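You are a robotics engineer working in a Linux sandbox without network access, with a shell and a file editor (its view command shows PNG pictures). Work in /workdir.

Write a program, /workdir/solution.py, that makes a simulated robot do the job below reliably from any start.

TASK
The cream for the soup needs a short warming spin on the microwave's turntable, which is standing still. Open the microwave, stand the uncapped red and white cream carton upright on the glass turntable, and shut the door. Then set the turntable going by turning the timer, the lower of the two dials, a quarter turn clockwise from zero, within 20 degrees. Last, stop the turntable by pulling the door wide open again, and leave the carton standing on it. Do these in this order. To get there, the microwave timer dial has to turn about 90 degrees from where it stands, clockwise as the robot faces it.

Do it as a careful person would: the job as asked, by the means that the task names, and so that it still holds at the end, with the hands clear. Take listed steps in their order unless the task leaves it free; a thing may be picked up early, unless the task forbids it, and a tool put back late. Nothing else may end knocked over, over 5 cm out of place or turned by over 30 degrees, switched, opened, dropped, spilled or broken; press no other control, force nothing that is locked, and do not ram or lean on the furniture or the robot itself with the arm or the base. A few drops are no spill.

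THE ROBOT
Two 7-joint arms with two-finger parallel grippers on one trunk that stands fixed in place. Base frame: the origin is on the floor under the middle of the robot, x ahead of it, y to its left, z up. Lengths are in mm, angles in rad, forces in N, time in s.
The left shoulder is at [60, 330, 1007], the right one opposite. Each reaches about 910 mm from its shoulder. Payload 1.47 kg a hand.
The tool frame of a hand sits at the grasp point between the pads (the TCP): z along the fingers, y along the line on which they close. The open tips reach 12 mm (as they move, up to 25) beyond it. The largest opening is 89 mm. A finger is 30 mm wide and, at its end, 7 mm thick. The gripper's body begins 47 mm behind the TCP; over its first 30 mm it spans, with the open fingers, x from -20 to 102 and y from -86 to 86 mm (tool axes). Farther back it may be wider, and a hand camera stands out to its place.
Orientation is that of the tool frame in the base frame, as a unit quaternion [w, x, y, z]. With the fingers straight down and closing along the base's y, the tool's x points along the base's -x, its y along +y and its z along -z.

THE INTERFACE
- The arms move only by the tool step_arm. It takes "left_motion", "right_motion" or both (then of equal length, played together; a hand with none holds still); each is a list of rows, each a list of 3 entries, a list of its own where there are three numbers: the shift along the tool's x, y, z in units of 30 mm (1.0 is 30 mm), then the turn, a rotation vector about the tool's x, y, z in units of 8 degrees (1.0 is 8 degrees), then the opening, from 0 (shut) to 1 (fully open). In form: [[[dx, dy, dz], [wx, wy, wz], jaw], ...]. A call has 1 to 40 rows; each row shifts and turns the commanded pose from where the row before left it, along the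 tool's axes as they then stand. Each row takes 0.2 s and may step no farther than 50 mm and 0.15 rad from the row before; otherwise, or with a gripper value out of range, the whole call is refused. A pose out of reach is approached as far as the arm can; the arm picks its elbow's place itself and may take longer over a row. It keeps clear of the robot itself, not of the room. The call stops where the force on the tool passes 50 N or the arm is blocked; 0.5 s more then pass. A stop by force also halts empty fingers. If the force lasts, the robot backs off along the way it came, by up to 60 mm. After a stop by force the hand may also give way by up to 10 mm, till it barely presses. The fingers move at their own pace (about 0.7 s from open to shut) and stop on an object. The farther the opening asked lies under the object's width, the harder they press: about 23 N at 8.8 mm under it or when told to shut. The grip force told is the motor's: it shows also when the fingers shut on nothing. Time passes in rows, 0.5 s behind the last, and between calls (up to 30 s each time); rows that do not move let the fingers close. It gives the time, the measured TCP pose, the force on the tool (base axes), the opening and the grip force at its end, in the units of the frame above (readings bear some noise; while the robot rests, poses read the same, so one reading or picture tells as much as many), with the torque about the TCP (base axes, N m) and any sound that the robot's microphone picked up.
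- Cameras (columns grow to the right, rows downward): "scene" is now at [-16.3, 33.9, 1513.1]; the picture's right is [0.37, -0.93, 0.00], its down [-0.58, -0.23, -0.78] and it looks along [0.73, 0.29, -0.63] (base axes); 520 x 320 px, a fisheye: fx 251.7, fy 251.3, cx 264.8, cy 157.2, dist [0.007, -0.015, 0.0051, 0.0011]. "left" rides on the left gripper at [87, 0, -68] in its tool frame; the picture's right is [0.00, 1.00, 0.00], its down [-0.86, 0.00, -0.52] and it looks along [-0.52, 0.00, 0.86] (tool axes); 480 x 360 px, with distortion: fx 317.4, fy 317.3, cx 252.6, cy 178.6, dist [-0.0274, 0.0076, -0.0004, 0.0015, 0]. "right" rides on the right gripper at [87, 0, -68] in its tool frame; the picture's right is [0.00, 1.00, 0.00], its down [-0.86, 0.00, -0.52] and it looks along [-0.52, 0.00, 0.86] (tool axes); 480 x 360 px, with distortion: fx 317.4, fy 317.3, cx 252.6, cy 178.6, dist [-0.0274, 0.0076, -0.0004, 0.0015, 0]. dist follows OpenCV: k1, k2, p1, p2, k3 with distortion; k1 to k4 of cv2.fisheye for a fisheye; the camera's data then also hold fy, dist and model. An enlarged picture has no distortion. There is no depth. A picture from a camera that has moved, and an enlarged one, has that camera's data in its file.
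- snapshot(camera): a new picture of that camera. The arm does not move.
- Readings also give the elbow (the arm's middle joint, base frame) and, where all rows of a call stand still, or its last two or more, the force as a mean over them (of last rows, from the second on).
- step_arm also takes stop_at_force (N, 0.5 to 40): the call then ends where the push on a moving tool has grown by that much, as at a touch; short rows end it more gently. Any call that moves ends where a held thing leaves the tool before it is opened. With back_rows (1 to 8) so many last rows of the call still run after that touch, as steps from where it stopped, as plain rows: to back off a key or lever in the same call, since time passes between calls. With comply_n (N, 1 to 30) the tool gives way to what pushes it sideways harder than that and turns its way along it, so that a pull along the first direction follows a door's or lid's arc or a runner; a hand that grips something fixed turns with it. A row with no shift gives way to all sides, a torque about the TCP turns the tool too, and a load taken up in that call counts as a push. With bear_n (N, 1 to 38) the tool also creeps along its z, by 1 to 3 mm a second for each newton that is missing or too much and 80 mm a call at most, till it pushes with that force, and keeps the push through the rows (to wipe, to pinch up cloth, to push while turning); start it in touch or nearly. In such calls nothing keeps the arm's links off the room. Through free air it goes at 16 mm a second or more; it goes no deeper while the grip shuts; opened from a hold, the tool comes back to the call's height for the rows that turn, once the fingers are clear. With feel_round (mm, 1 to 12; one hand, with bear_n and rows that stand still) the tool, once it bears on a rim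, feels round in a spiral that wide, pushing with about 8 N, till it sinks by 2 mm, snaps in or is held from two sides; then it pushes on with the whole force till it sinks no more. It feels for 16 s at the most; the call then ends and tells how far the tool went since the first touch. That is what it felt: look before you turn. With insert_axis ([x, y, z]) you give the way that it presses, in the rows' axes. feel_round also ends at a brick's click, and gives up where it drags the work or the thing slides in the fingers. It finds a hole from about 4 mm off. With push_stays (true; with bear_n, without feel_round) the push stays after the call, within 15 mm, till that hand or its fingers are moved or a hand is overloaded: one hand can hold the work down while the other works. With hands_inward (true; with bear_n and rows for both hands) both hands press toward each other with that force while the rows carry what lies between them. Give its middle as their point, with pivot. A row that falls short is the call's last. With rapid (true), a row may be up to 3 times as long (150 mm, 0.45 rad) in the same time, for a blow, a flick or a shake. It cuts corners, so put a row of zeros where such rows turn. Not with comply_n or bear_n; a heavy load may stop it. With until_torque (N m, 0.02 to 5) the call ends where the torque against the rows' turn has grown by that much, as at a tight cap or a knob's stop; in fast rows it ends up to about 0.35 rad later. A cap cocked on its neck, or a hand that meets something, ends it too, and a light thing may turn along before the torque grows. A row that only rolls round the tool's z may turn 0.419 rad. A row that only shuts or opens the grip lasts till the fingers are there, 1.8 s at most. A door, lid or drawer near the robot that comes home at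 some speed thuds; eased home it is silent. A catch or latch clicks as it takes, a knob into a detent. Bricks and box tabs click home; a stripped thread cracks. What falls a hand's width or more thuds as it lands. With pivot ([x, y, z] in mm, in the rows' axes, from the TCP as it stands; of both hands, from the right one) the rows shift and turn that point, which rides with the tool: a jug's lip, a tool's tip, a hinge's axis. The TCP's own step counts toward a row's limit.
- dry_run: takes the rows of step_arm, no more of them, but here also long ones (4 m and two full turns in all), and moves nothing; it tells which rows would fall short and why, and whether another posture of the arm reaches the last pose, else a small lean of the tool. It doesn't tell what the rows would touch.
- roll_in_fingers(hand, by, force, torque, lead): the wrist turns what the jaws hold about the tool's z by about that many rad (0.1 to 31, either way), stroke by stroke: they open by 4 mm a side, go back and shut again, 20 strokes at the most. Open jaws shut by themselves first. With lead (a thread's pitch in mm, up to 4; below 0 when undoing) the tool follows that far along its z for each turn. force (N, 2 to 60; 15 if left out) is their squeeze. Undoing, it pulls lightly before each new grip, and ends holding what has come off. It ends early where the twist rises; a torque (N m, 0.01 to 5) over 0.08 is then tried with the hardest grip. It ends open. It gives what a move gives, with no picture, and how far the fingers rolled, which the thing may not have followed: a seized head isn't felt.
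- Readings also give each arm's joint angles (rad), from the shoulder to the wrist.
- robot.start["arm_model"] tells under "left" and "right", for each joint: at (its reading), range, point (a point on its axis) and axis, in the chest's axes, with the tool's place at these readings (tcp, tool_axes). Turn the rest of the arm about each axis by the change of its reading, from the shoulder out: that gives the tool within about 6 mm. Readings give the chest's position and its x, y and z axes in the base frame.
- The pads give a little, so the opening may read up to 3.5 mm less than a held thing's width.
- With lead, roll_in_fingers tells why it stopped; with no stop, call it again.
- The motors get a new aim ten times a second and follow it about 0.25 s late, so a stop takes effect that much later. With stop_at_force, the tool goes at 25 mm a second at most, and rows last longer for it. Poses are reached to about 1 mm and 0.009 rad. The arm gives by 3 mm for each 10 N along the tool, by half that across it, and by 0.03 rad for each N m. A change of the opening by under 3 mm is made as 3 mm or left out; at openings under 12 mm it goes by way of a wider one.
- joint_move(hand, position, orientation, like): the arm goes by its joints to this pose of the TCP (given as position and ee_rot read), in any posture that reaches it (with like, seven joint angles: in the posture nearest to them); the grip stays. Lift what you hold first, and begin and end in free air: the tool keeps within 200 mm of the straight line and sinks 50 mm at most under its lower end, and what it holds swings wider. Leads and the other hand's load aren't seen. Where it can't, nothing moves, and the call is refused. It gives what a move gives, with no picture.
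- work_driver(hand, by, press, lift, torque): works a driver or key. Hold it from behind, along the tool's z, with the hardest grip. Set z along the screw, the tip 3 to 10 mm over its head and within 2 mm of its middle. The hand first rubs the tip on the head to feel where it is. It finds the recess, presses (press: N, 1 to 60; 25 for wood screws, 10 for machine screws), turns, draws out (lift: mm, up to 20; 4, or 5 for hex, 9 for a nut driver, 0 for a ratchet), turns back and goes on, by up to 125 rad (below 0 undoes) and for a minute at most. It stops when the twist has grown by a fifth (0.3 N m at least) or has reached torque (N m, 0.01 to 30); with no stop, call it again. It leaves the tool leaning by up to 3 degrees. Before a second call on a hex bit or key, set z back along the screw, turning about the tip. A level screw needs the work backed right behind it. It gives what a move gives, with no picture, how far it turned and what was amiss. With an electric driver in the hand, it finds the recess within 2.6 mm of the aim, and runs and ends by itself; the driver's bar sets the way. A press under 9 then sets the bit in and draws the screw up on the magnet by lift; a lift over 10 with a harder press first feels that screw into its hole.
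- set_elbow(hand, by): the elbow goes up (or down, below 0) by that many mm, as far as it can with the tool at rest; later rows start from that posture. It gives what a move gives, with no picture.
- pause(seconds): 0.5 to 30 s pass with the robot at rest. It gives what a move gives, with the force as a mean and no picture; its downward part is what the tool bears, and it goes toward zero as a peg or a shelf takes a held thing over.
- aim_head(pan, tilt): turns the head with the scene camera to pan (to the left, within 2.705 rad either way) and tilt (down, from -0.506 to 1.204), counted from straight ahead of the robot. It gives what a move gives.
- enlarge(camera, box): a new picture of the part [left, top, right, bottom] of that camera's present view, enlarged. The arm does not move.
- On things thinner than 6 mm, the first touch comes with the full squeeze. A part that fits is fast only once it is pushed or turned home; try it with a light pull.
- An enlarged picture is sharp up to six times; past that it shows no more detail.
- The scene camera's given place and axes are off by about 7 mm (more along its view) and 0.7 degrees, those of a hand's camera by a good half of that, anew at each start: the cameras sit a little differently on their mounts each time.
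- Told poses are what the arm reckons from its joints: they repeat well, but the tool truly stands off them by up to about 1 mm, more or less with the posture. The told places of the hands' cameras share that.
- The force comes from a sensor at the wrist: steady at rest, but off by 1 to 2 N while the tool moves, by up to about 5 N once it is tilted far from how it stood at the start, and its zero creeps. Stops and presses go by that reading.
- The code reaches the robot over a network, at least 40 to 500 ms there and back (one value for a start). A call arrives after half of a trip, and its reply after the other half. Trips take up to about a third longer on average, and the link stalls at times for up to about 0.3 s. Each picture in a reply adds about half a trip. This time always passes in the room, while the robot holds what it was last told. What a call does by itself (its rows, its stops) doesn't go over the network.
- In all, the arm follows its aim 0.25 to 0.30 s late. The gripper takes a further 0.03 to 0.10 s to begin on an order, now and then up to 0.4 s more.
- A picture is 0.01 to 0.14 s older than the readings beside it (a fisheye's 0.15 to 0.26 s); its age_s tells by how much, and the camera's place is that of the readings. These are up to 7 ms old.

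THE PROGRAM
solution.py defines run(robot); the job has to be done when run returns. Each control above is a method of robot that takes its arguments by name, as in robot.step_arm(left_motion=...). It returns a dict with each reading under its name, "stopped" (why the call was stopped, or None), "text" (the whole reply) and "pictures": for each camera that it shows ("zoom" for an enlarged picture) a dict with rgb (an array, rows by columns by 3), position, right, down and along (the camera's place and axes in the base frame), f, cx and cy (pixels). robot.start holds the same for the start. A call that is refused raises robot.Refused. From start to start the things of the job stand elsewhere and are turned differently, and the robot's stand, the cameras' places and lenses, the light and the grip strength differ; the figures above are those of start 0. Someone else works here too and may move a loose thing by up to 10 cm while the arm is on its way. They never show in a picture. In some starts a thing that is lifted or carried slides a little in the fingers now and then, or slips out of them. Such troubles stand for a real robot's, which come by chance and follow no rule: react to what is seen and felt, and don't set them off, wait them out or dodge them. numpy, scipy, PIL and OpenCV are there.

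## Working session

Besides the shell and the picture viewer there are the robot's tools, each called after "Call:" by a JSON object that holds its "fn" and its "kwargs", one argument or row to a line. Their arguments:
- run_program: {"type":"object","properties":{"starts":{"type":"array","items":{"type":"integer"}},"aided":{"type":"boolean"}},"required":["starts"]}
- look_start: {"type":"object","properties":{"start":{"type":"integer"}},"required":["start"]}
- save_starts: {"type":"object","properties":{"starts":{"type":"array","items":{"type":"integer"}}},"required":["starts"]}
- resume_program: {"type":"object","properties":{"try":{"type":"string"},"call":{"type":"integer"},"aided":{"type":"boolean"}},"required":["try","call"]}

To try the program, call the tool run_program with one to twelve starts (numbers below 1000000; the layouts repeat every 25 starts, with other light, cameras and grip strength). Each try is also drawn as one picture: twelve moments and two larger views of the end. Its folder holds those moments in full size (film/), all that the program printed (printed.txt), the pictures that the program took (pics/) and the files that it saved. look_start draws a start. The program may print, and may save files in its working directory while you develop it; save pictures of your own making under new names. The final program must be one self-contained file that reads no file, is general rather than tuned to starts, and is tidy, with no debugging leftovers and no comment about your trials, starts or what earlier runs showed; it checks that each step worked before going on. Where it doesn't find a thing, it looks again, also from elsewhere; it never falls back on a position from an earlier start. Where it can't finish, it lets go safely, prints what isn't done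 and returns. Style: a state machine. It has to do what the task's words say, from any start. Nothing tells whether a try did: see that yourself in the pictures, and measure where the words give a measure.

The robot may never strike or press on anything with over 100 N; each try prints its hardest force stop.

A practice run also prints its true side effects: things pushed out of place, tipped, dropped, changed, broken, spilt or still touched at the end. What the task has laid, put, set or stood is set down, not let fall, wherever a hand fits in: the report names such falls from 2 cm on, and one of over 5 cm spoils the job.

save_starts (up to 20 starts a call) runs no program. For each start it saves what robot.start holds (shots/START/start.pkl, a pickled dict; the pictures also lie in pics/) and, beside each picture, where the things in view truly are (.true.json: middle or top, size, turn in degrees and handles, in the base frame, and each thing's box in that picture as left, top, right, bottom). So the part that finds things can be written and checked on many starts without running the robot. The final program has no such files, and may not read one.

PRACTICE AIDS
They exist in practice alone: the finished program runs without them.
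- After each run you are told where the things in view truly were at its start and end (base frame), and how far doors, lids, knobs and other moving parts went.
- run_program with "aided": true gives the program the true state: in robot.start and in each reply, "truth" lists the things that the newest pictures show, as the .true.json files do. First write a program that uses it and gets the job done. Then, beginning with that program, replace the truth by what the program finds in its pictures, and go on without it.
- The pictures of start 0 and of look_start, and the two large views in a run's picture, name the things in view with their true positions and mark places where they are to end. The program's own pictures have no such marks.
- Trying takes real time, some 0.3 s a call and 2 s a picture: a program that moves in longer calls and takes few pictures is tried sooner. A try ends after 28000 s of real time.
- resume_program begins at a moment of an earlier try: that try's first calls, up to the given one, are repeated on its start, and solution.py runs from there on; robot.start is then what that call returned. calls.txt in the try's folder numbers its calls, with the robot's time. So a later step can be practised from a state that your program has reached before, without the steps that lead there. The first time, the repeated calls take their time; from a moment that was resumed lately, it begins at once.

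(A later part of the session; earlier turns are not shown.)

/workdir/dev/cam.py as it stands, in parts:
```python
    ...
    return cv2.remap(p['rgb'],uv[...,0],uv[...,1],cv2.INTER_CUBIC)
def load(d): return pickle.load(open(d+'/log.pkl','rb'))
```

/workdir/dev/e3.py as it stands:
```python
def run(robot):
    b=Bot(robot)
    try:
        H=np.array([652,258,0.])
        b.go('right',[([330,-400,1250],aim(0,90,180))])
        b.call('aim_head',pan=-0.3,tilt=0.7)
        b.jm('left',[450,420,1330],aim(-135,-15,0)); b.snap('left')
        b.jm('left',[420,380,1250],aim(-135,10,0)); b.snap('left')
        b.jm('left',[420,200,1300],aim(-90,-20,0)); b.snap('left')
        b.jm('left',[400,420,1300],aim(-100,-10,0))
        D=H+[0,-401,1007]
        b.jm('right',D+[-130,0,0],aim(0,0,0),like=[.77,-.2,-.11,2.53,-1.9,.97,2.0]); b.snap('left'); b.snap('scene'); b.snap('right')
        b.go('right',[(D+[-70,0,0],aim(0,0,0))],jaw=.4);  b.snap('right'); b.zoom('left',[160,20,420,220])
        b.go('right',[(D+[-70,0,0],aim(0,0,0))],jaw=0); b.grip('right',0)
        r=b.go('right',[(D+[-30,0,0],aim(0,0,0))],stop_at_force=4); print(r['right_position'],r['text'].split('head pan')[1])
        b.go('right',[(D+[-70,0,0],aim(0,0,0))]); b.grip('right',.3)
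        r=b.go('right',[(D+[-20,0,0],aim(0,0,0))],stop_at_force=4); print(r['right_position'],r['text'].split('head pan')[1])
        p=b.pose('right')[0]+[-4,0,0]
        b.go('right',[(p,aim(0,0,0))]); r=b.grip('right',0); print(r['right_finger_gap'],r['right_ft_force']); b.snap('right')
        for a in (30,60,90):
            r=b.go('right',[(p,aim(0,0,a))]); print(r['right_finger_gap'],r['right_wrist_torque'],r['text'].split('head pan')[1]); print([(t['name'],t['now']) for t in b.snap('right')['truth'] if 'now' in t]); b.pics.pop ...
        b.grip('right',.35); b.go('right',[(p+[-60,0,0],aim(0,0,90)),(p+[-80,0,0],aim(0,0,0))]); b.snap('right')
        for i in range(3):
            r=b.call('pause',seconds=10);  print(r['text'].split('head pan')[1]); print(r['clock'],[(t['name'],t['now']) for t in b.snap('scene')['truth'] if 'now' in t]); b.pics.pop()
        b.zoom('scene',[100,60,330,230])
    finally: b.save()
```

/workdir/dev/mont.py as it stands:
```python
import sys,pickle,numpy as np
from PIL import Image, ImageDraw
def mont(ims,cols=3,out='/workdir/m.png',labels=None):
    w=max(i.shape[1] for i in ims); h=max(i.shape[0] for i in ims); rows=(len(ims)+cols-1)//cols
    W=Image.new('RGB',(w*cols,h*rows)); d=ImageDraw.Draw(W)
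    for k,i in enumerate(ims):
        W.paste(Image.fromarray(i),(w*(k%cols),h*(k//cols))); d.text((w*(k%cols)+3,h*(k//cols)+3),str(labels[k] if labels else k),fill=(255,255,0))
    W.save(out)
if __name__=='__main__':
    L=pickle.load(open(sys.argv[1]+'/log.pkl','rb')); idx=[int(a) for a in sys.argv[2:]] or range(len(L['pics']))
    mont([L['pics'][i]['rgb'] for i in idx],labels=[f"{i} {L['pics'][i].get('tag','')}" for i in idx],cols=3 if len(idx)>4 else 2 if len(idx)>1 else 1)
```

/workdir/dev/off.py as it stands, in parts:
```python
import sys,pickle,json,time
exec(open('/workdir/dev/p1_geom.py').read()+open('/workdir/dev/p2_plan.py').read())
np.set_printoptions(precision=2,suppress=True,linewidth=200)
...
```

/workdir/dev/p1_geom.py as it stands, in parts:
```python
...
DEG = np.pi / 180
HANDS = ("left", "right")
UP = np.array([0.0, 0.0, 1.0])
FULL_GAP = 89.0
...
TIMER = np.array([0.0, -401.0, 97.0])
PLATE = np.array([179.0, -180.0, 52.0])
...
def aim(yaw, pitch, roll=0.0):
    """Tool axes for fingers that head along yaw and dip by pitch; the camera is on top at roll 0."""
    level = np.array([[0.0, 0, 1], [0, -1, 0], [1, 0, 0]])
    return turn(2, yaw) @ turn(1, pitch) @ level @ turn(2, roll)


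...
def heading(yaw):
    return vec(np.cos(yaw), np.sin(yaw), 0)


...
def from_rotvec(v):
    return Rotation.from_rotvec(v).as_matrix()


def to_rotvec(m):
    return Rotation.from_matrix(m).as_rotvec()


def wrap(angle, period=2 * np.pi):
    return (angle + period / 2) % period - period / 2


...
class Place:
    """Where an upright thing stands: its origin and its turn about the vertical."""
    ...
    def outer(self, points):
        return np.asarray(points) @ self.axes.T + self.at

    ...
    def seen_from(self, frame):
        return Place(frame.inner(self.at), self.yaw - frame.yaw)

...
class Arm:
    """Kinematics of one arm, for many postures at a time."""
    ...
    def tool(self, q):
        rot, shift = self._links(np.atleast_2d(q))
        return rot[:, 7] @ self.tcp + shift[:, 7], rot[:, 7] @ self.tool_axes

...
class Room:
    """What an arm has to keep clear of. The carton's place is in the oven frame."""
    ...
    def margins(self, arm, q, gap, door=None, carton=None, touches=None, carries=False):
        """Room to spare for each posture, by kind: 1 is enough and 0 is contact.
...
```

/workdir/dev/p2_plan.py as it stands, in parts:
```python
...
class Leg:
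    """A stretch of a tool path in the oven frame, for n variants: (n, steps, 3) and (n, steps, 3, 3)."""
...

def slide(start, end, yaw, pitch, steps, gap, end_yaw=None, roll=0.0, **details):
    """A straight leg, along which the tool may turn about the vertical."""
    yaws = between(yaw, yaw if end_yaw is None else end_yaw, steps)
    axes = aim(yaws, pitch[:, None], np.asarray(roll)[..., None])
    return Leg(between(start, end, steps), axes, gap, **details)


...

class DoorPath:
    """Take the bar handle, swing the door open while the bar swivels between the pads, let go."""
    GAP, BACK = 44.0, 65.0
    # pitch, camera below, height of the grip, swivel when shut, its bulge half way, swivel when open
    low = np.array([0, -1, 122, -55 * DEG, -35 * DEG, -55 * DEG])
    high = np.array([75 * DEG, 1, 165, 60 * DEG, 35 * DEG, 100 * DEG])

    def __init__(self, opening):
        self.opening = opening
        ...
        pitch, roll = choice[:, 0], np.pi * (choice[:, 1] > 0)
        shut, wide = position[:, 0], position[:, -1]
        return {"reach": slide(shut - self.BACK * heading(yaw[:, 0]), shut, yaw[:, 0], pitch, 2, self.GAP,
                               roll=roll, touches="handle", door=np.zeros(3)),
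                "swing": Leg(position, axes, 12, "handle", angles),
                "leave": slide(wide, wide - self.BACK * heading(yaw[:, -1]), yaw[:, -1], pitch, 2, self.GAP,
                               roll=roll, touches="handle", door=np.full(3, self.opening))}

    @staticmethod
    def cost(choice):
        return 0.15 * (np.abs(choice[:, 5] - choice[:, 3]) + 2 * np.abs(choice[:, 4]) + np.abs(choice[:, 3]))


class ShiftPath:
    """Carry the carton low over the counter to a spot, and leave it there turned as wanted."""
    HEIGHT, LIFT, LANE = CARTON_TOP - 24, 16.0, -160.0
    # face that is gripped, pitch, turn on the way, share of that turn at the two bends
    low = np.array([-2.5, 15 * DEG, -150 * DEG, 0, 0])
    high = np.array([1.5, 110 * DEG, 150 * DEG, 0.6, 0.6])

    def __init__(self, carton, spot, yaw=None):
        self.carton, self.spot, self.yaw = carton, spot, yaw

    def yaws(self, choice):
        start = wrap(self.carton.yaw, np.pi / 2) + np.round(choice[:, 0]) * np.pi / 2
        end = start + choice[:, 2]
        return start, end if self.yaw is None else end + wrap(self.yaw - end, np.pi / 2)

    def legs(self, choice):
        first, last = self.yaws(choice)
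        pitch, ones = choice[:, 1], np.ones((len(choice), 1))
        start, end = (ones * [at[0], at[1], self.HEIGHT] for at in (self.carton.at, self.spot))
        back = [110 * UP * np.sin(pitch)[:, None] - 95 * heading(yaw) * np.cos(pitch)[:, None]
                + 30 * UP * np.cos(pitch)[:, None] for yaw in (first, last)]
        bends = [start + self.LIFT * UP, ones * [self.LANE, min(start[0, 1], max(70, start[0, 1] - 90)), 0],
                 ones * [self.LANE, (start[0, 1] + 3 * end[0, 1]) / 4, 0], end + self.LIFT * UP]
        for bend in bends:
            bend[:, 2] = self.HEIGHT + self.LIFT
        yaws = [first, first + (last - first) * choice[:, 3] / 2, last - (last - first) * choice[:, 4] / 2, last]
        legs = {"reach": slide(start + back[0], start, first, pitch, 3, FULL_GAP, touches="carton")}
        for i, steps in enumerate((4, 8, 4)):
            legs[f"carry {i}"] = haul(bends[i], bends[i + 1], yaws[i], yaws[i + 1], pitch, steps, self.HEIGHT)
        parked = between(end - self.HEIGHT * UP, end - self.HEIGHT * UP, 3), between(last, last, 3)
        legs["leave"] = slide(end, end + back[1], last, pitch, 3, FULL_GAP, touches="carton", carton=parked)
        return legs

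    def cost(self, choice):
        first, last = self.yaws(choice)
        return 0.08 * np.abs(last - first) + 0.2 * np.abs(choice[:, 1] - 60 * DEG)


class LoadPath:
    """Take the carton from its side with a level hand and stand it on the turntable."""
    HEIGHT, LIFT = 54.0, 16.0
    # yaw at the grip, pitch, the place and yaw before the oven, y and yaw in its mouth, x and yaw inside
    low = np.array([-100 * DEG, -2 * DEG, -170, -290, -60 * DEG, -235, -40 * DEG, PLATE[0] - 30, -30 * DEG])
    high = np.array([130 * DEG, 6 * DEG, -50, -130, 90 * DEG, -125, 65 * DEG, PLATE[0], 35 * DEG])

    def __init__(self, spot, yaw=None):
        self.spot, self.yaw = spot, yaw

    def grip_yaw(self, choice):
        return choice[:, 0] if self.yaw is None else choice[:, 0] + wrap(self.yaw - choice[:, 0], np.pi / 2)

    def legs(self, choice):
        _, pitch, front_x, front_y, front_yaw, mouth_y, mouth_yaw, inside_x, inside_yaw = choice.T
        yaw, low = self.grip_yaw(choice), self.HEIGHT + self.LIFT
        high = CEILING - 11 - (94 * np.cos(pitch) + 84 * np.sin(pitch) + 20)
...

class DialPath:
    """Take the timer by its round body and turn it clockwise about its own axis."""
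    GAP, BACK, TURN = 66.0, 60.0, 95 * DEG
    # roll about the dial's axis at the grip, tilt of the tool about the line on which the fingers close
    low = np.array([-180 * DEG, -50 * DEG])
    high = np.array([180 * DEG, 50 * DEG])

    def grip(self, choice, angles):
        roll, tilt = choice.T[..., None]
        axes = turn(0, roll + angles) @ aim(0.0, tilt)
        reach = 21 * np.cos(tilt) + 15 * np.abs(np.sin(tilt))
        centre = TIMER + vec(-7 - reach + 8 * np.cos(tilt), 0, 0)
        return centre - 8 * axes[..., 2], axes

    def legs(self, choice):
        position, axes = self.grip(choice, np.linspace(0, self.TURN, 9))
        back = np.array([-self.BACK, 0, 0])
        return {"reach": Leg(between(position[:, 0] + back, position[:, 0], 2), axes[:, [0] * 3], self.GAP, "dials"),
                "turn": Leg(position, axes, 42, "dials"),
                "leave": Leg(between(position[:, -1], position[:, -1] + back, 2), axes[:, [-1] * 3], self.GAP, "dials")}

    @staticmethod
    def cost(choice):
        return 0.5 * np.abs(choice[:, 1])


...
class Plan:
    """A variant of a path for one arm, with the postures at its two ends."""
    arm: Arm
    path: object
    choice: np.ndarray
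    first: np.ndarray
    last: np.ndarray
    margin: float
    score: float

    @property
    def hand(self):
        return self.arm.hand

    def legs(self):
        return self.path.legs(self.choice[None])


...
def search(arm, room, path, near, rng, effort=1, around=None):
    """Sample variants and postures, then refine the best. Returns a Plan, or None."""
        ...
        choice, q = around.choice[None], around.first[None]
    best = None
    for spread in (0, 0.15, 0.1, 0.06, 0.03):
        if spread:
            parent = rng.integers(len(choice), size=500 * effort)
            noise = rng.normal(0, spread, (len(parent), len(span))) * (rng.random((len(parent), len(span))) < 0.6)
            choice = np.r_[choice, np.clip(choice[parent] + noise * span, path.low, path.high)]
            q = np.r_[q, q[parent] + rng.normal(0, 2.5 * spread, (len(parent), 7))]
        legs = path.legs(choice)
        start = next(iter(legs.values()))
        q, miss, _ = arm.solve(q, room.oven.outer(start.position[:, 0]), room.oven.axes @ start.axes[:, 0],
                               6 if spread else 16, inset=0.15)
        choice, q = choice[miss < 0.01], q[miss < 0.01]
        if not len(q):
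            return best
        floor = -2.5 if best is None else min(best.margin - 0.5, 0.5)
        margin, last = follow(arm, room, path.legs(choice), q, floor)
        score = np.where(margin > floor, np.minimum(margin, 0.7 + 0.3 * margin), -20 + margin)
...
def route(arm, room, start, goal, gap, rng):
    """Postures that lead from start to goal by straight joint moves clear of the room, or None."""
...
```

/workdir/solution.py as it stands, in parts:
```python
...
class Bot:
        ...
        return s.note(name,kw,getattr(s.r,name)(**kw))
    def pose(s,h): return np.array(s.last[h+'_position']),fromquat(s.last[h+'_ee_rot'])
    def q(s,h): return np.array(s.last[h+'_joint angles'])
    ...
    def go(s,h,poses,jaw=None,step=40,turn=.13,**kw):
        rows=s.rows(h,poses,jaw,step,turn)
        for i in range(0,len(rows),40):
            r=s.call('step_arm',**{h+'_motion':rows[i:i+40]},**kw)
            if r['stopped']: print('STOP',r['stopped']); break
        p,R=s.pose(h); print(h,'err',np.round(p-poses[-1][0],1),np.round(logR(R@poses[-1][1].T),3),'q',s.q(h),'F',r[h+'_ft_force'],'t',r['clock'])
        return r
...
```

```bash
cd /workdir; python3 - <<'E'
s=open('dev/p2_plan.py').read()
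s=s.replace('''    # face that is gripped, pitch, turn on the way, share of that turn at the two bends
    low = np.array([-2.5, 15 * DEG, -150 * DEG, 0, 0])
    high = np.array([1.5, 110 * DEG, 150 * DEG, 0.6, 0.6])
''','''    # yaw at the grip, pitch, turn on the way, share of that turn at the two bends
    low = np.array([-180 * DEG, 25 * DEG, -150 * DEG, 0, 0])
    high = np.array([180 * DEG, 110 * DEG, 150 * DEG, 0.6, 0.6])
''')
s=s.replace('''        start = wrap(self.carton.yaw, np.pi / 2) + np.round(choice[:, 0]) * np.pi / 2
        end = start + choice[:, 2]
        return start, end if self.yaw is None else end + wrap(self.yaw - end, np.pi / 2)
''','''        start = square_to(choice[:, 0], self.carton.yaw)
        return start, square_to(start + choice[:, 2], self.yaw)

    def settle(self, choice):
        start, end = self.yaws(choice)
        choice[:, 0], choice[:, 2] = start, end - start
''')
s=s.replace('''    def grip_yaw(self, choice):
        return choice[:, 0] if self.yaw is None else choice[:, 0] + wrap(self.yaw - choice[:, 0], np.pi / 2)
''','''    def grip_yaw(self, choice):
        return square_to(choice[:, 0], self.yaw)

    def settle(self, choice):
        choice[:, 0] = self.grip_yaw(choice)
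''')
s=s.replace('''def slide(''','''def square_to(yaw, faces):
    """The yaw nearest to the given one that meets a face of the carton squarely (any, if faces is None)."""
    return yaw if faces is None else yaw + wrap(faces - yaw, np.pi / 2)


def slide(''',1)
s=s.replace('''class DoorPath:''','''class Path:
    """A family of tool paths. A choice of values between low and high picks one variant."""
    low = high = None

    def legs(self, choice):
        raise NotImplementedError

    def cost(self, choice):
        """How much each variant is disliked, apart from its margins."""
        return np.zeros(len(choice))

    def settle(self, choice):
        """Replace values that legs() would round by the rounded ones."""


class ViewPath(Path):
    """Show the hand's camera the whole front of the oven, from two places."""
    # bearing of the camera, its dip, its distance, camera below, change of the bearing
    low = np.array([-25 * DEG, 15 * DEG, 340, -1, -1])
    high = np.array([25 * DEG, 42 * DEG, 430, 1, 1])
    TARGET, CAMERA, LEAN = np.array([0, -225, 140]), np.array([87, 0, -68]), 31.3 * DEG

    def legs(self, choice):
        bearing, dip, away, below, side = choice.T[..., None]
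        bearing = bearing + np.sign(side) * np.linspace(-14, 14, 4) * DEG
        axes = aim(bearing, dip + np.sign(below) * self.LEAN, np.pi * (below > 0))
        camera = self.TARGET - away[..., None] * aim(bearing, dip)[..., 2]
        return {"pass": Leg(camera - axes @ self.CAMERA, axes, FULL_GAP)}

    def cost(self, choice):
        return 0.5 * np.abs(choice[:, 0]) + 0.5 * (choice[:, 1] - 15 * DEG) + (choice[:, 2] - 340) / 600


class DoorPath(Path):''')
for n in('ShiftPath','LoadPath','DialPath'): s=s.replace(f'class {n}:',f'class {n}(Path):')
s=s.replace("    @staticmethod\n    def cost(choice):","    def cost(self, choice):")
s=s.replace("        legs = path.legs(choice)\n        start =","        path.settle(choice)\n        legs = path.legs(choice)\n        start =")
s=s.replace("path: object","path: Path")
open('dev/p2_plan.py','w').write(s)
E
cat > dev/p4_rig.py <<'E'


# ---------------------------------------------------------------- the robot

class Trouble(Exception):
    """A step did not work out."""


class Rig:
    """The robot's controls, with its latest readings and the pose that each hand was last told."""

    def __init__(self, robot):
        self.robot, self.now = robot, robot.start
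        self.arms = {hand: Arm(robot.start, hand) for hand in HANDS}
        self.told = {hand: self.pose(hand) for hand in HANDS}
        self.jaw = {hand: min(1.0, self.gap(hand) / FULL_GAP) for hand in HANDS}

    def pose(self, hand):
        w, x, y, z = self.now[hand + "_ee_rot"]
        return np.array(self.now[hand + "_position"]), Rotation.from_quat([x, y, z, w]).as_matrix()

    def joints(self, hand):
        return np.array(self.now[hand + "_joint angles"])

    def gap(self, hand):
        return self.now[hand + "_finger_gap"]

    def force(self, hand):
        return np.array(self.now[hand + "_ft_force"])

    def balls(self, hand):
        return self.arms[hand].balls(self.joints(hand), self.gap(hand))[0]

    def call(self, control, **arguments):
        try:
            reply = getattr(self.robot, control)(**arguments)
        except self.robot.Refused as refusal:
            raise Trouble(f"{control} was refused: {refusal}") from refusal
        if "left_position" in reply:
            self.now = reply
        return reply

    def rows(self, hand, poses, stride, swing):
        """Rows from the told pose through the given ones, at most stride mm and swing rad each."""
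        (position, axes), rows = self.told[hand], []
        for to_position, to_axes in poses:
            shift, spin = to_position - position, to_rotvec(axes.T @ to_axes)
            count = int(np.ceil(max(np.linalg.norm(shift) / stride, np.linalg.norm(spin) / swing) - 1e-3))
            for _ in range(count):
                rows.append([(axes.T @ shift / count / 30).tolist(), (spin / count / (8 * DEG)).tolist(),
                             self.jaw[hand]])
                position, axes = position + shift / count, axes @ from_rotvec(spin / count)
        return rows

    def reaches(self, hand, poses):
        rows = self.rows(hand, poses, 500, 1.5)[:40]
        return f"{hand} hand would fall short" not in self.call("dry_run", **{hand + "_motion": rows})

    def move(self, hand, poses, stride=30.0, swing=0.11, gap=None, touch=None, slack=8.0):
        """Go through the poses. With touch (N), stop at that force and tell whether it came."""
        if gap is not None:
            self.jaw[hand] = min(1.0, gap / FULL_GAP)
        rows = self.rows(hand, poses, stride, swing)
        options = {} if touch is None else {"stop_at_force": touch}
        for first in range(0, len(rows), 40):
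            stopped = self.call("step_arm", **{hand + "_motion": rows[first:first + 40]}, **options)["stopped"]
            if stopped:
                self.told[hand] = self.pose(hand)
                if touch is not None and "as much as was asked" in stopped:
                    return True
                raise Trouble(stopped)
        self.told[hand] = poses[-1]
        position, axes = self.pose(hand)
        if (np.linalg.norm(position - poses[-1][0]) > slack
                or np.linalg.norm(to_rotvec(axes.T @ poses[-1][1])) > 0.01 * slack):
            self.told[hand] = position, axes
            raise Trouble(f"the {hand} hand fell short of its pose")
        return False

    def shift(self, hand, by, **options):
        position, axes = self.told[hand]
        return self.move(hand, [(position + by, axes)], **options)

    def grip(self, hand, gap):
        """Drive the fingers to a gap and tell where they stopped."""
        self.jaw[hand] = min(1.0, gap / FULL_GAP)
        self.call("step_arm", **{hand + "_motion": [[[0, 0, 0], [0, 0, 0], self.jaw[hand]]]})
        return self.gap(hand)

    def swing_joints(self, hand, start, goal):
        """A straight joint move, in pieces over which the tool stays near a straight line."""
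        positions, axes = self.arms[hand].tool(np.linspace(start, goal, 13))
        astray = np.linalg.norm(positions - np.linspace(positions[0], positions[-1], 13), axis=1).max()
        sinks = min(positions[0, 2], positions[-1, 2]) - positions[:, 2].min()
        if astray > 130 or sinks > 30 or np.abs(goal - start).max() > 2.6:
            self.swing_joints(hand, start, (start + goal) / 2)
            self.swing_joints(hand, (start + goal) / 2, goal)
            return
        x, y, z, w = Rotation.from_matrix(axes[-1]).as_quat().tolist()
        reply = self.call("joint_move", hand=hand, position=positions[-1].tolist(), orientation=[w, x, y, z],
                          like=goal.tolist())
        self.told[hand] = self.pose(hand)
        if reply["stopped"] or np.abs(self.joints(hand) - goal).max() > 0.3:
            raise Trouble(reply["stopped"] or f"the {hand} arm took another posture")

    def snapshot(self, camera):
        return self.call("snapshot", camera=camera)["pictures"][camera]

    def enlarge(self, camera, box):
        return self.call("enlarge", camera=camera, box=[int(side) for side in box])["pictures"]["zoom"]
E
cat > dev/p3_stub.py <<'E'

import pickle
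def project(picture, points):
    d = np.asarray(points, float) - picture["position"]
    x, y, z = d @ picture["right"], d @ picture["down"], d @ picture["along"]
    k = picture.get("dist")
    if picture.get("model") == "fisheye":
        r = np.hypot(x, y) + 1e-9
        t = np.arctan2(r, z)
        scale = t * np.polyval([k[3], k[2], k[1], k[0], 1], t * t) / r
        u, v = x * scale, y * scale
    else:
        z = np.maximum(z, 1e-3)
        u, v = x / z, y / z
        if k is not None:
            r2 = np.minimum(u * u + v * v, 4)
            scale = np.polyval([k[4], k[1], k[0], 1], r2)
            u, v = (u * scale + 2 * k[2] * u * v + k[3] * (r2 + 2 * u * u),
                    v * scale + k[2] * (r2 + 2 * v * v) + 2 * k[3] * u * v)
    return np.stack([picture["cx"] + picture["f"] * u, picture["cy"] + picture.get("fy", picture["f"]) * v], -1)

class Eyes:
    def __init__(self, rig): self.rig=rig; self.T={t['name']:t for t in rig.robot.start['truth']}; self.oven=None
    def upd(self):
        for t in LOG['pics'][-1]['truth']: self.T[t['name']]=t
    def shot(self,cam,pts=None,tag=''):
        p=self.rig.snapshot(cam); LOG['pics'][-1]['tag']=tag; self.upd()
        if pts is not None:
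            uv=project(p,pts); h,w=p['rgb'].shape[:2]; lo=np.clip(uv.min(0),0,[w-20,h-20]); hi=np.clip(uv.max(0),lo+20,[w,h])
            self.rig.enlarge(cam,[*lo,*hi]); LOG['pics'][-1]['tag']=tag+' zoom'; self.upd()
    def face(self,pt):
        d=pt-[-50,0,1520]; self.rig.call('aim_head',pan=float(np.arctan2(d[1],d[0])),tilt=float(np.arctan2(-d[2],np.hypot(*d[:2]))))
    def corners(self,c,h): return np.array([[x,y,z] for x in(-1,1) for y in(-1,1) for z in(-1,1)])*h+c
    def find_oven(self):
        self.rig.call('aim_head',pan=0.,tilt=.6); self.shot('scene',tag='survey')
        ax=self.T['microwave timer dial']['axis']; self.oven=Place(np.array(self.T['microwave door']['pivot'][:2]+[910.]),np.arctan2(ax[1],ax[0]))
        self.face(self.oven.outer([0,-100,100])); self.shot('scene',self.oven.outer(self.corners([0,-227,140],[10,260,160])),'oven')
    def measure_oven(self,hand,door,tag): self.shot(hand,tag=tag)
    def truec(self):
        c=self.T['light cream carton']; print('   carton',c['centre'],c['yaw'],c['tilt']); return Place(np.array(c['centre'][:2]+[910.]),c['yaw']*DEG).seen_from(self.oven)
    def find_carton(self):
        self.shot('scene',self.oven.outer(self.corners(self.truec().at+[0,0,80],[60,60,70])),'carton'); return self.truec()
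    def see_carton(self,hand,near,tag):
        self.shot(hand,tag=tag); return self.truec()
    def door_angle(self):
        self.shot('scene',self.oven.outer(self.corners([-150,-150,140],[200,230,140])),'door'); return self.T['microwave door']['now']*DEG
    def dial_angle(self,hand):
        self.shot(hand,self.oven.outer(self.corners(TIMER+[-15,0,0],[15,40,40])),'dial'); return self.T['microwave timer dial']['now']*DEG
E
cat > dev/logger.py <<'E'

import pickle
LOG={'log':[],'pics':[]}
_call=Rig.call
def _logged(self,control,**kw):
    try: r=_call(self,control,**kw)
    except Trouble as e:
        LOG['log'].append((control+' REFUSED',kw,{k:v for k,v in self.now.items() if k!='pictures'})); raise
    if control in('snapshot','enlarge'):
        p=dict(next(iter(r['pictures'].values()))); p.update(cam=kw['camera'],tag=LOG.get('state','')+(' zoom' if control=='enlarge' else ''),state={k:v for k,v in self.now.items() if k not in('pictures','truth')},truth=r.get('truth'),box=kw.get('box')); LOG['pics'].append(p)
    elif 'left_position' in r: LOG['log'].append((control,kw,{k:v for k,v in r.items() if k!='pictures'}))
    return r
Rig.call=_logged
_run=run
def run(robot):
    LOG['start']={k:v for k,v in robot.start.items() if k!='pictures'}
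    try: _run(robot)
    finally:
        for p in LOG['pics']: p['png']=cv2.imencode('.png',p.pop('rgb'))[1]
        pickle.dump(LOG,open('log.pkl','wb'))
E
cat > dev/p5_job.py <<'E'


# ---------------------------------------------------------------- the job

REST = np.array([1.03, -0.83, -0.47, 1.37, -0.56, 2.46, -2.19])
SPOTS = np.array([[-175.0, -365, 0], [-135, -385, 0], [-185, -410, 0], [-110, -420, 0]])
OPENINGS = (92 * DEG, 86 * DEG)
GOOD, USABLE = 0.85, 0.3


class Job:
    def __init__(self, robot):
        self.rig = Rig(robot)
        self.eyes = Eyes(self.rig)
        self.rng = np.random.default_rng(0)
        self.door = 0.0
        self.carton = None
        self.door_plan = self.load_plan = None

    def room(self, hand, resting=True):
        other = HANDS[hand == "left"]
        balls = self.rig.arms[other].balls(REST, FULL_GAP)[0] if resting else self.rig.balls(other)
        return Room(self.eyes.oven, self.door, self.carton, balls)

    def plan(self, path, hands, **changes):
        best = None
        for effort in (1, 2):
            for hand in hands:
                room = self.room(hand)
                vars(room).update(changes)
                plan = search(self.rig.arms[hand], room, path, self.rig.joints(hand), self.rng, effort)
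                if plan and (best is None or plan.score > best.score):
                    best = plan
                if best and best.margin > GOOD:
                    break
            if best and best.margin > GOOD:
                break
        print('  plan', type(path).__name__, best and (best.hand, round(best.margin, 2), np.round(best.choice, 2)))
        return best if best and best.margin > USABLE else None

    def travel(self, hand, goal):
        for _ in range(3):
            start = self.rig.joints(hand)
            if np.abs(goal - start).max() < 0.05:
                return
            way = route(self.rig.arms[hand], self.room(hand, resting=False), start, goal, self.rig.gap(hand), self.rng)
            print('  travel', hand, way and len(way), self.rig.now['clock'])
            try:
                for a, b in zip(way or [], (way or [])[1:]):
                    self.rig.swing_joints(hand, a, b)
                if way:
                    return
            except Trouble as trouble:
                print(f"  {trouble}")
        raise Trouble(f"the {hand} arm found no free way")

    def rest(self, hands=HANDS):
        for hand in hands:
            if np.abs(self.rig.joints(hand) - REST).max() > 0.2:
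                self.travel(hand, REST)

    def begin(self, plan, gap, backwards=False):
        if plan is None:
            raise Trouble("no clear path was found")
        self.rest([HANDS[plan.hand == "left"]])
        self.travel(plan.hand, plan.last if backwards else plan.first)
        self.rig.grip(plan.hand, gap)
        poses = [pose for leg in plan.legs().values() for pose in leg.poses(self.eyes.oven)]
        if not self.rig.reaches(plan.hand, poses[::-1] if backwards else poses):
            print('  DRY RUN SHORT')
        return plan.hand

    def poses(self, plan, *names):
        legs = plan.legs()
        return [pose for name in names for pose in legs[name].poses(self.eyes.oven)]

    def report(self, hand, what):
        n = self.rig.now
        print('  ', what, 'gap', n[hand + '_finger_gap'], 'F', n[hand + '_ft_force'], 'T', n[hand + '_wrist_torque'],
              'z', n[hand + '_position'][2], n['clock'], n['text'].split('head pan')[1].split('\n')[1:])

    def find_oven(self):
        for hand in HANDS:
            self.rig.shift(hand, max(0, 1270 - self.rig.pose(hand)[0][2]) * UP)
        self.rest()
        self.eyes.find_oven()
        self.carton = self.eyes.find_carton()
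        return self.measure_oven

    def measure_oven(self):
        plan = self.plan(ViewPath(), ("right", "left"))
        hand = self.begin(plan, FULL_GAP)
        self.eyes.measure_oven(hand, 0, 'view')
        self.rig.move(hand, self.poses(plan, "pass"), stride=45)
        self.eyes.measure_oven(hand, 0, 'view')
        return self.shift_carton

    def shift_carton(self):
        for spot in SPOTS:
            self.load_plan = self.plan(LoadPath(spot), ("right",), door=OPENINGS[0], carton=None)
            if self.load_plan is None:
                continue
            plan = self.plan(ShiftPath(self.carton, spot, self.load_plan.choice[0]), HANDS)
            if plan:
                break
        hand = self.begin(plan, FULL_GAP)
        for k in (0, 1, 2):
            self.rig.move(hand, [self.poses(plan, "reach")[k]])
            seen = self.eyes.see_carton(hand, self.carton, f'shift{k}')
            moved = np.linalg.norm(seen.at - self.carton.at)
            self.carton = plan.path.carton = seen
            if moved > 10:
                print('  MOVED', moved)
                self.rig.move(hand, [(self.rig.told[hand][0] + 40 * k * UP, self.rig.told[hand][1])])
                return self.shift_carton
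        self.rig.move(hand, self.poses(plan, "reach")[-1:], stride=20)
        self.rig.grip(hand, 0)
        self.report(hand, 'grip')
        self.eyes.see_carton(hand, self.carton, 'held')
        self.rig.move(hand, self.poses(plan, "carry 0")[:1], stride=8)
        self.report(hand, 'lift')
        for i in range(3):
            self.rig.move(hand, self.poses(plan, f"carry {i}"), stride=20, swing=0.08)
            self.report(hand, 'carry')
            self.eyes.see_carton(hand, self.carton, 'held')
        self.rig.shift(hand, -(ShiftPath.LIFT + 4) * UP, stride=2.5, touch=4)
        self.report(hand, 'down')
        self.rig.grip(hand, FULL_GAP)
        self.rig.move(hand, self.poses(plan, "leave")[1:])
        self.carton = self.eyes.see_carton(hand, self.carton, 'left')
        return self.open_door

    def pull_door(self):
        if self.door_plan is None:
            self.door_plan = self.plan(DoorPath(OPENINGS[0]), HANDS)
        plan = self.door_plan
        hand = self.begin(plan, DoorPath.GAP)
        self.eyes.measure_oven(hand, 0, 'prehandle')
        self.rig.move(hand, self.poses(plan, "reach"), stride=20)
        self.rig.grip(hand, 0)
        self.report(hand, 'grip')
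        swing = self.poses(plan, "swing")
        for part, stride in ((swing[:2], 10), (swing[2:7], 22), (swing[7:], 22)):
            self.rig.move(hand, part, stride=stride, slack=20)
            self.report(hand, 'swing')
        self.rig.grip(hand, DoorPath.GAP)
        self.rig.move(hand, self.poses(plan, "leave"))
        self.door = plan.path.opening
        self.eyes.measure_oven(hand, self.door, 'posthandle')
        self.rest()
        print('  door', self.eyes.door_angle() / DEG)

    def open_door(self):
        self.pull_door()
        return self.load_carton

    def load_carton(self):
        self.carton = self.eyes.find_carton()
        plan = self.load_plan
        plan.path = LoadPath(self.carton.at, self.carton.yaw)
        better = search(plan.arm, self.room(plan.hand), plan.path, plan.first, self.rng, around=plan)
        print('  replan', better and better.margin)
        plan = better if better and better.margin > 0.6 else self.plan(plan.path, ("right", "left"))
        hand = self.begin(plan, FULL_GAP)
        for k in (0, 2, 3):
            self.rig.move(hand, [self.poses(plan, "descend")[k]])
            seen = self.eyes.see_carton(hand, self.carton, f'load{k}')
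            moved = np.linalg.norm(seen.at - self.carton.at)
            self.carton, plan.path = seen, LoadPath(seen.at, seen.yaw)
            if moved > 10:
                print('  MOVED', moved)
                return self.load_carton
        self.rig.move(hand, self.poses(plan, "reach"), stride=15)
        self.rig.grip(hand, 0)
        self.report(hand, 'grip')
        self.eyes.see_carton(hand, self.carton, 'side held')
        self.rig.move(hand, self.poses(plan, "carry 0")[:1], stride=8)
        self.report(hand, 'lift')
        for name in ("carry 0", "carry 1", "enter"):
            self.rig.move(hand, self.poses(plan, name), stride=18, swing=0.08)
            self.report(hand, name)
            self.eyes.see_carton(hand, self.carton, 'side held')
        down = self.poses(plan, "leave")[0]
        self.rig.move(hand, [(down[0] - 5 * UP, down[1])], stride=2.5, touch=4)
        self.report(hand, 'down')
        self.rig.grip(hand, 78)
        self.rig.move(hand, self.poses(plan, "leave")[1:], stride=15)
        self.eyes.see_carton(hand, self.carton, 'placed')
        self.rig.move(hand, self.poses(plan, "exit"), stride=25, gap=20)
        self.carton = self.eyes.see_carton(hand, self.carton, 'out')
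        self.carton.at[2] = PLATE[2]
        self.rest()
        self.eyes.find_carton()
        return self.shut_door

    def shut_door(self):
        plan = self.door_plan
        hand = self.begin(plan, DoorPath.GAP, backwards=True)
        self.rig.move(hand, self.poses(plan, "leave")[::-1], stride=20)
        self.rig.grip(hand, 0)
        self.report(hand, 'grip')
        swing = self.poses(plan, "swing")[::-1]
        for part in (swing[:6], swing[6:-1]):
            self.rig.move(hand, part, stride=22, slack=20)
            self.report(hand, 'swing')
        home = swing[-1][0] + 4 * heading(self.eyes.oven.yaw), swing[-1][1]
        self.rig.move(hand, [home], stride=4, touch=15, slack=20)
        self.report(hand, 'home')
        self.rig.grip(hand, DoorPath.GAP)
        self.rig.move(hand, self.poses(plan, "reach")[::-1][1:])
        self.door = 0.0
        self.eyes.measure_oven(hand, 0, 'shut')
        self.rest()
        print('  door', self.eyes.door_angle() / DEG)
        return self.set_timer

    def set_timer(self):
        plan = self.plan(DialPath(), ("right", "left"))
        hand = self.begin(plan, DialPath.GAP)
        self.eyes.measure_oven(hand, 0, 'predial')
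        print('  dial', self.eyes.dial_angle(hand) / DEG)
        self.rig.move(hand, self.poses(plan, "reach"), stride=15)
        self.report(hand, 'at dial')
        self.rig.grip(hand, 0)
        self.report(hand, 'grip')
        self.rig.move(hand, self.poses(plan, "turn"), swing=0.11)
        self.report(hand, 'turned')
        self.rig.grip(hand, DialPath.GAP)
        self.rig.move(hand, self.poses(plan, "leave"))
        print('  dial', self.eyes.dial_angle(hand) / DEG)
        return self.reopen_door

    def reopen_door(self):
        self.pull_door()
        self.eyes.find_carton()
        print('  dial', self.eyes.dial_angle('scene') / DEG)
        return None


def run(robot):
    job = Job(robot)
    state = job.find_oven
    while state:
        print(state.__name__, job.rig.now['clock'])
        state = state()
E
cat > dev/build.sh <<'E'
#!/bin/bash
# build.sh stub|dev|final
cd /workdir/dev
case $1 in
stub) cat p1_geom.py p2_plan.py p3_stub.py p4_rig.py p5_job.py logger.py;;
dev) cat p1_geom.py p2_plan.py p4_rig.py p3_eyes.py p5_job.py logger.py;;
final) cat p1_geom.py p2_plan.py p4_rig.py p3_eyes.py p5_job.py;;
esac > ../solution.py
E
chmod +x dev/build.sh; dev/build.sh stub; python3 -c "import solution"
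python3 - <<'E'
s=open('/workdir/dev/cam.py').read()
s=s.replace("def load(d): return pickle.load(open(d+'/log.pkl','rb'))","""def load(d):
    L=pickle.load(open(d+'/log.pkl','rb'))
    for p in L['pics']:
        if 'png' in p: p['rgb']=cv2.imdecode(p.pop('png'),1)
    return L""")
open('/workdir/dev/cam.py','w').write(s)
s=open('/workdir/dev/mont.py').read()
s=s.replace("L=pickle.load(open(sys.argv[1]+'/log.pkl','rb'))","from cam import load; L=load(sys.argv[1])")
open('/workdir/dev/mont.py','w').write(s)
E
```

```text
(no output)
```

Call:
{"fn": "run_program", "kwargs": {
  "starts": [0],
  "aided": true
}}

```text
start 0: the program ran to its end; ended at 206 s after 143 calls; force stops 0; side effects: none; picture: runs/007_start0/film.png
truly, at the start (base frame, mm): microwave door middle [666.0, 86.0, 1051.0], turned to 0.0 degrees (shut 0.0, open 100.0); light cream carton middle [534.0, 443.0, 976.0], turned -101.0 degrees; microwave plate top [831.0, 78.0, 962.0], turned -90.0 degrees; microwave timer dial middle [638.0, -143.0, 1007.0], turned to 0.0 degrees (shut 0.0, open 300.0)
truly, at the end (base frame, mm): microwave door middle [480.0, 249.0, 1051.0], turned to 91.7 degrees (shut 0.0, open 100.0); light cream carton middle [833.0, 77.0, 1028.0], turned -31.0 degrees; microwave plate top [831.0, 78.0, 962.0], turned -23.0 degrees; microwave timer dial middle [638.0, -143.0, 1007.0], turned to 89.9 degrees (shut 0.0, open 300.0)
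truly, parts that move: microwave door turns from 0 (shut) to 100 (open) degrees: 0 at the start, 0 to 91.7 on the way, 91.7 at the end; microwave timer dial turns from 0 (shut) to 300 (open) degrees: 0 at the start, 0 to 95.2 on the way, 89.9 at the end; microwave power dial turns from 0 (shut) to 180 (open) degrees: 180 at the start, 180 to 180 on the way, 180 at the end; microwave turntable turns from 0 (shut) to 90 (open) degrees: 0 at the start, 0 to 787 on the way, 787 at the end
79.0, -107.0, 976.0] -119.0 0
   carton [479.0, -107.0, 976.0] -119.0 0
   carton [479.0, -107.0, 976.0] -119.0 0
   grip gap 54.8 F [0.2, -0.5, 0.3] T [0.0, -0.08, 0.05] z 963.9 103.3 []
   carton [478.0, -107.0, 976.0] -119.0 0
   lift gap 54.8 F [0.7, -0.6, -1.8] T [0.01, -0.07, 0.01] z 979.8 104.6 []
   carry 0 gap 54.8 F [0.2, -0.6, -1.7] T [0.01, -0.05, 0.06] z 980.7 107.7 []
   carton [529.0, 0.0, 993.0] -115.0 0
   carry 1 gap 54.8 F [0.5, -0.2, -1.2] T [-0.01, 0.01, -0.01] z 1023.7 110.4 []
   carton [630.0, 70.0, 1036.0] -104.0 0
   enter gap 54.8 F [0.2, 0.1, -1.4] T [-0.03, -0.03, -0.02] z 1024.6 113.8 []
   carton [831.0, 76.0, 1036.0] -98.0 0
   down gap 54.8 F [0.5, 0.2, 1.3] T [0.0, 0.03, -0.01] z 1015.8 116.1 ["stopped in row 5 (right hand): the force on the tool changed by as much as was asked; the commanded pose now lies on the row's line, as far along as the tool got"]
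   carton [831.0, 76.0, 1028.0] -98.0 0
   carton [831.0, 76.0, 1028.0] -98.0 0
  travel right 2 122.3
   carton [831.0, 76.0, 1028.0] -98.0 0
   carton [831.0, 76.0, 1028.0] -98.0 0
shut_door 129.6
  travel left 2 129.6
   grip gap 11.7 F [0.5, 0.2, 0.0] T [-0.09, 0.06, -0.12] z 1076.7 136.0 []
   swing gap 12.1 F [1.7, 1.5, 0.1] T [-0.12, -0.01, -0.1] z 1076.1 138.7 []
   swing gap 12.1 F [1.2, 2.6, -1.0] T [0.01, 0.0, -0.11] z 1076.2 142.5 []
   home gap 12.1 F [-3.4, 4.5, 0.1] T [0.03, 0.04, 0.09] z 1076.4 145.9 ['heard: click', "stopped in row 12 (left hand): the force on the tool changed by as much as was asked; the commanded pose now lies on the row's line, as far along as the tool got"]
  travel left 2 149.7
  door -0.0
set_timer 155.6
  plan DialPath ('right', np.float64(1.0), array([ 1.55, -0.44]))
  travel right 2 155.6
  dial 0.0
   at dial gap 65.6 F [0.3, -0.3, 0.7] T [0.02, 0.0, 0.03] z 1007.7 165.2 []
   grip gap 38.7 F [0.6, -0.5, 1.2] T [0.0, 0.35, 0.02] z 1007.3 166.5 []
   turned gap 38.7 F [1.4, -2.1, 3.1] T [-0.04, -0.14, 0.17] z 1010.8 170.4 []
  dial 94.4
reopen_door 174.4
  travel right 3 174.4
  travel left 2 180.1
   grip gap 12.1 F [0.1, 1.5, -0.1] T [-0.05, -0.06, -0.01] z 1075.8 190.1 []
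   swing gap 12.1 F [1.1, 2.0, 0.0] T [-0.04, -0.02, -0.07] z 1075.9 191.8 []
   swing gap 12.1 F [0.6, 1.2, -0.2] T [-0.04, -0.03, 0.11] z 1075.4 194.6 []
   swing gap 11.7 F [0.0, 0.0, -3.8] T [-0.13, -0.05, -0.01] z 1076.1 198.4 []
  travel left 2 201.7
  door 91.7
   carton [833.0, 77.0, 1028.0] -31.0 0
   carton [833.0, 77.0, 1028.0] -31.0 0
  dial 89.9
```

```bash
cd /workdir; cat >> dev/logger.py <<'E'
import builtins, traceback
_dbg=[]
def print(*a): _dbg.append(' '.join(map(str,a)))
_run2=run
def run(robot):
    try: _run2(robot)
    except BaseException:
        _dbg.append(traceback.format_exc()); builtins.print('CRASH',_dbg[-1][-200:])
    finally: open('debug.txt','w').write('\n'.join(_dbg)+'\n')
E
dev/build.sh stub
```

```text
(no output)
```

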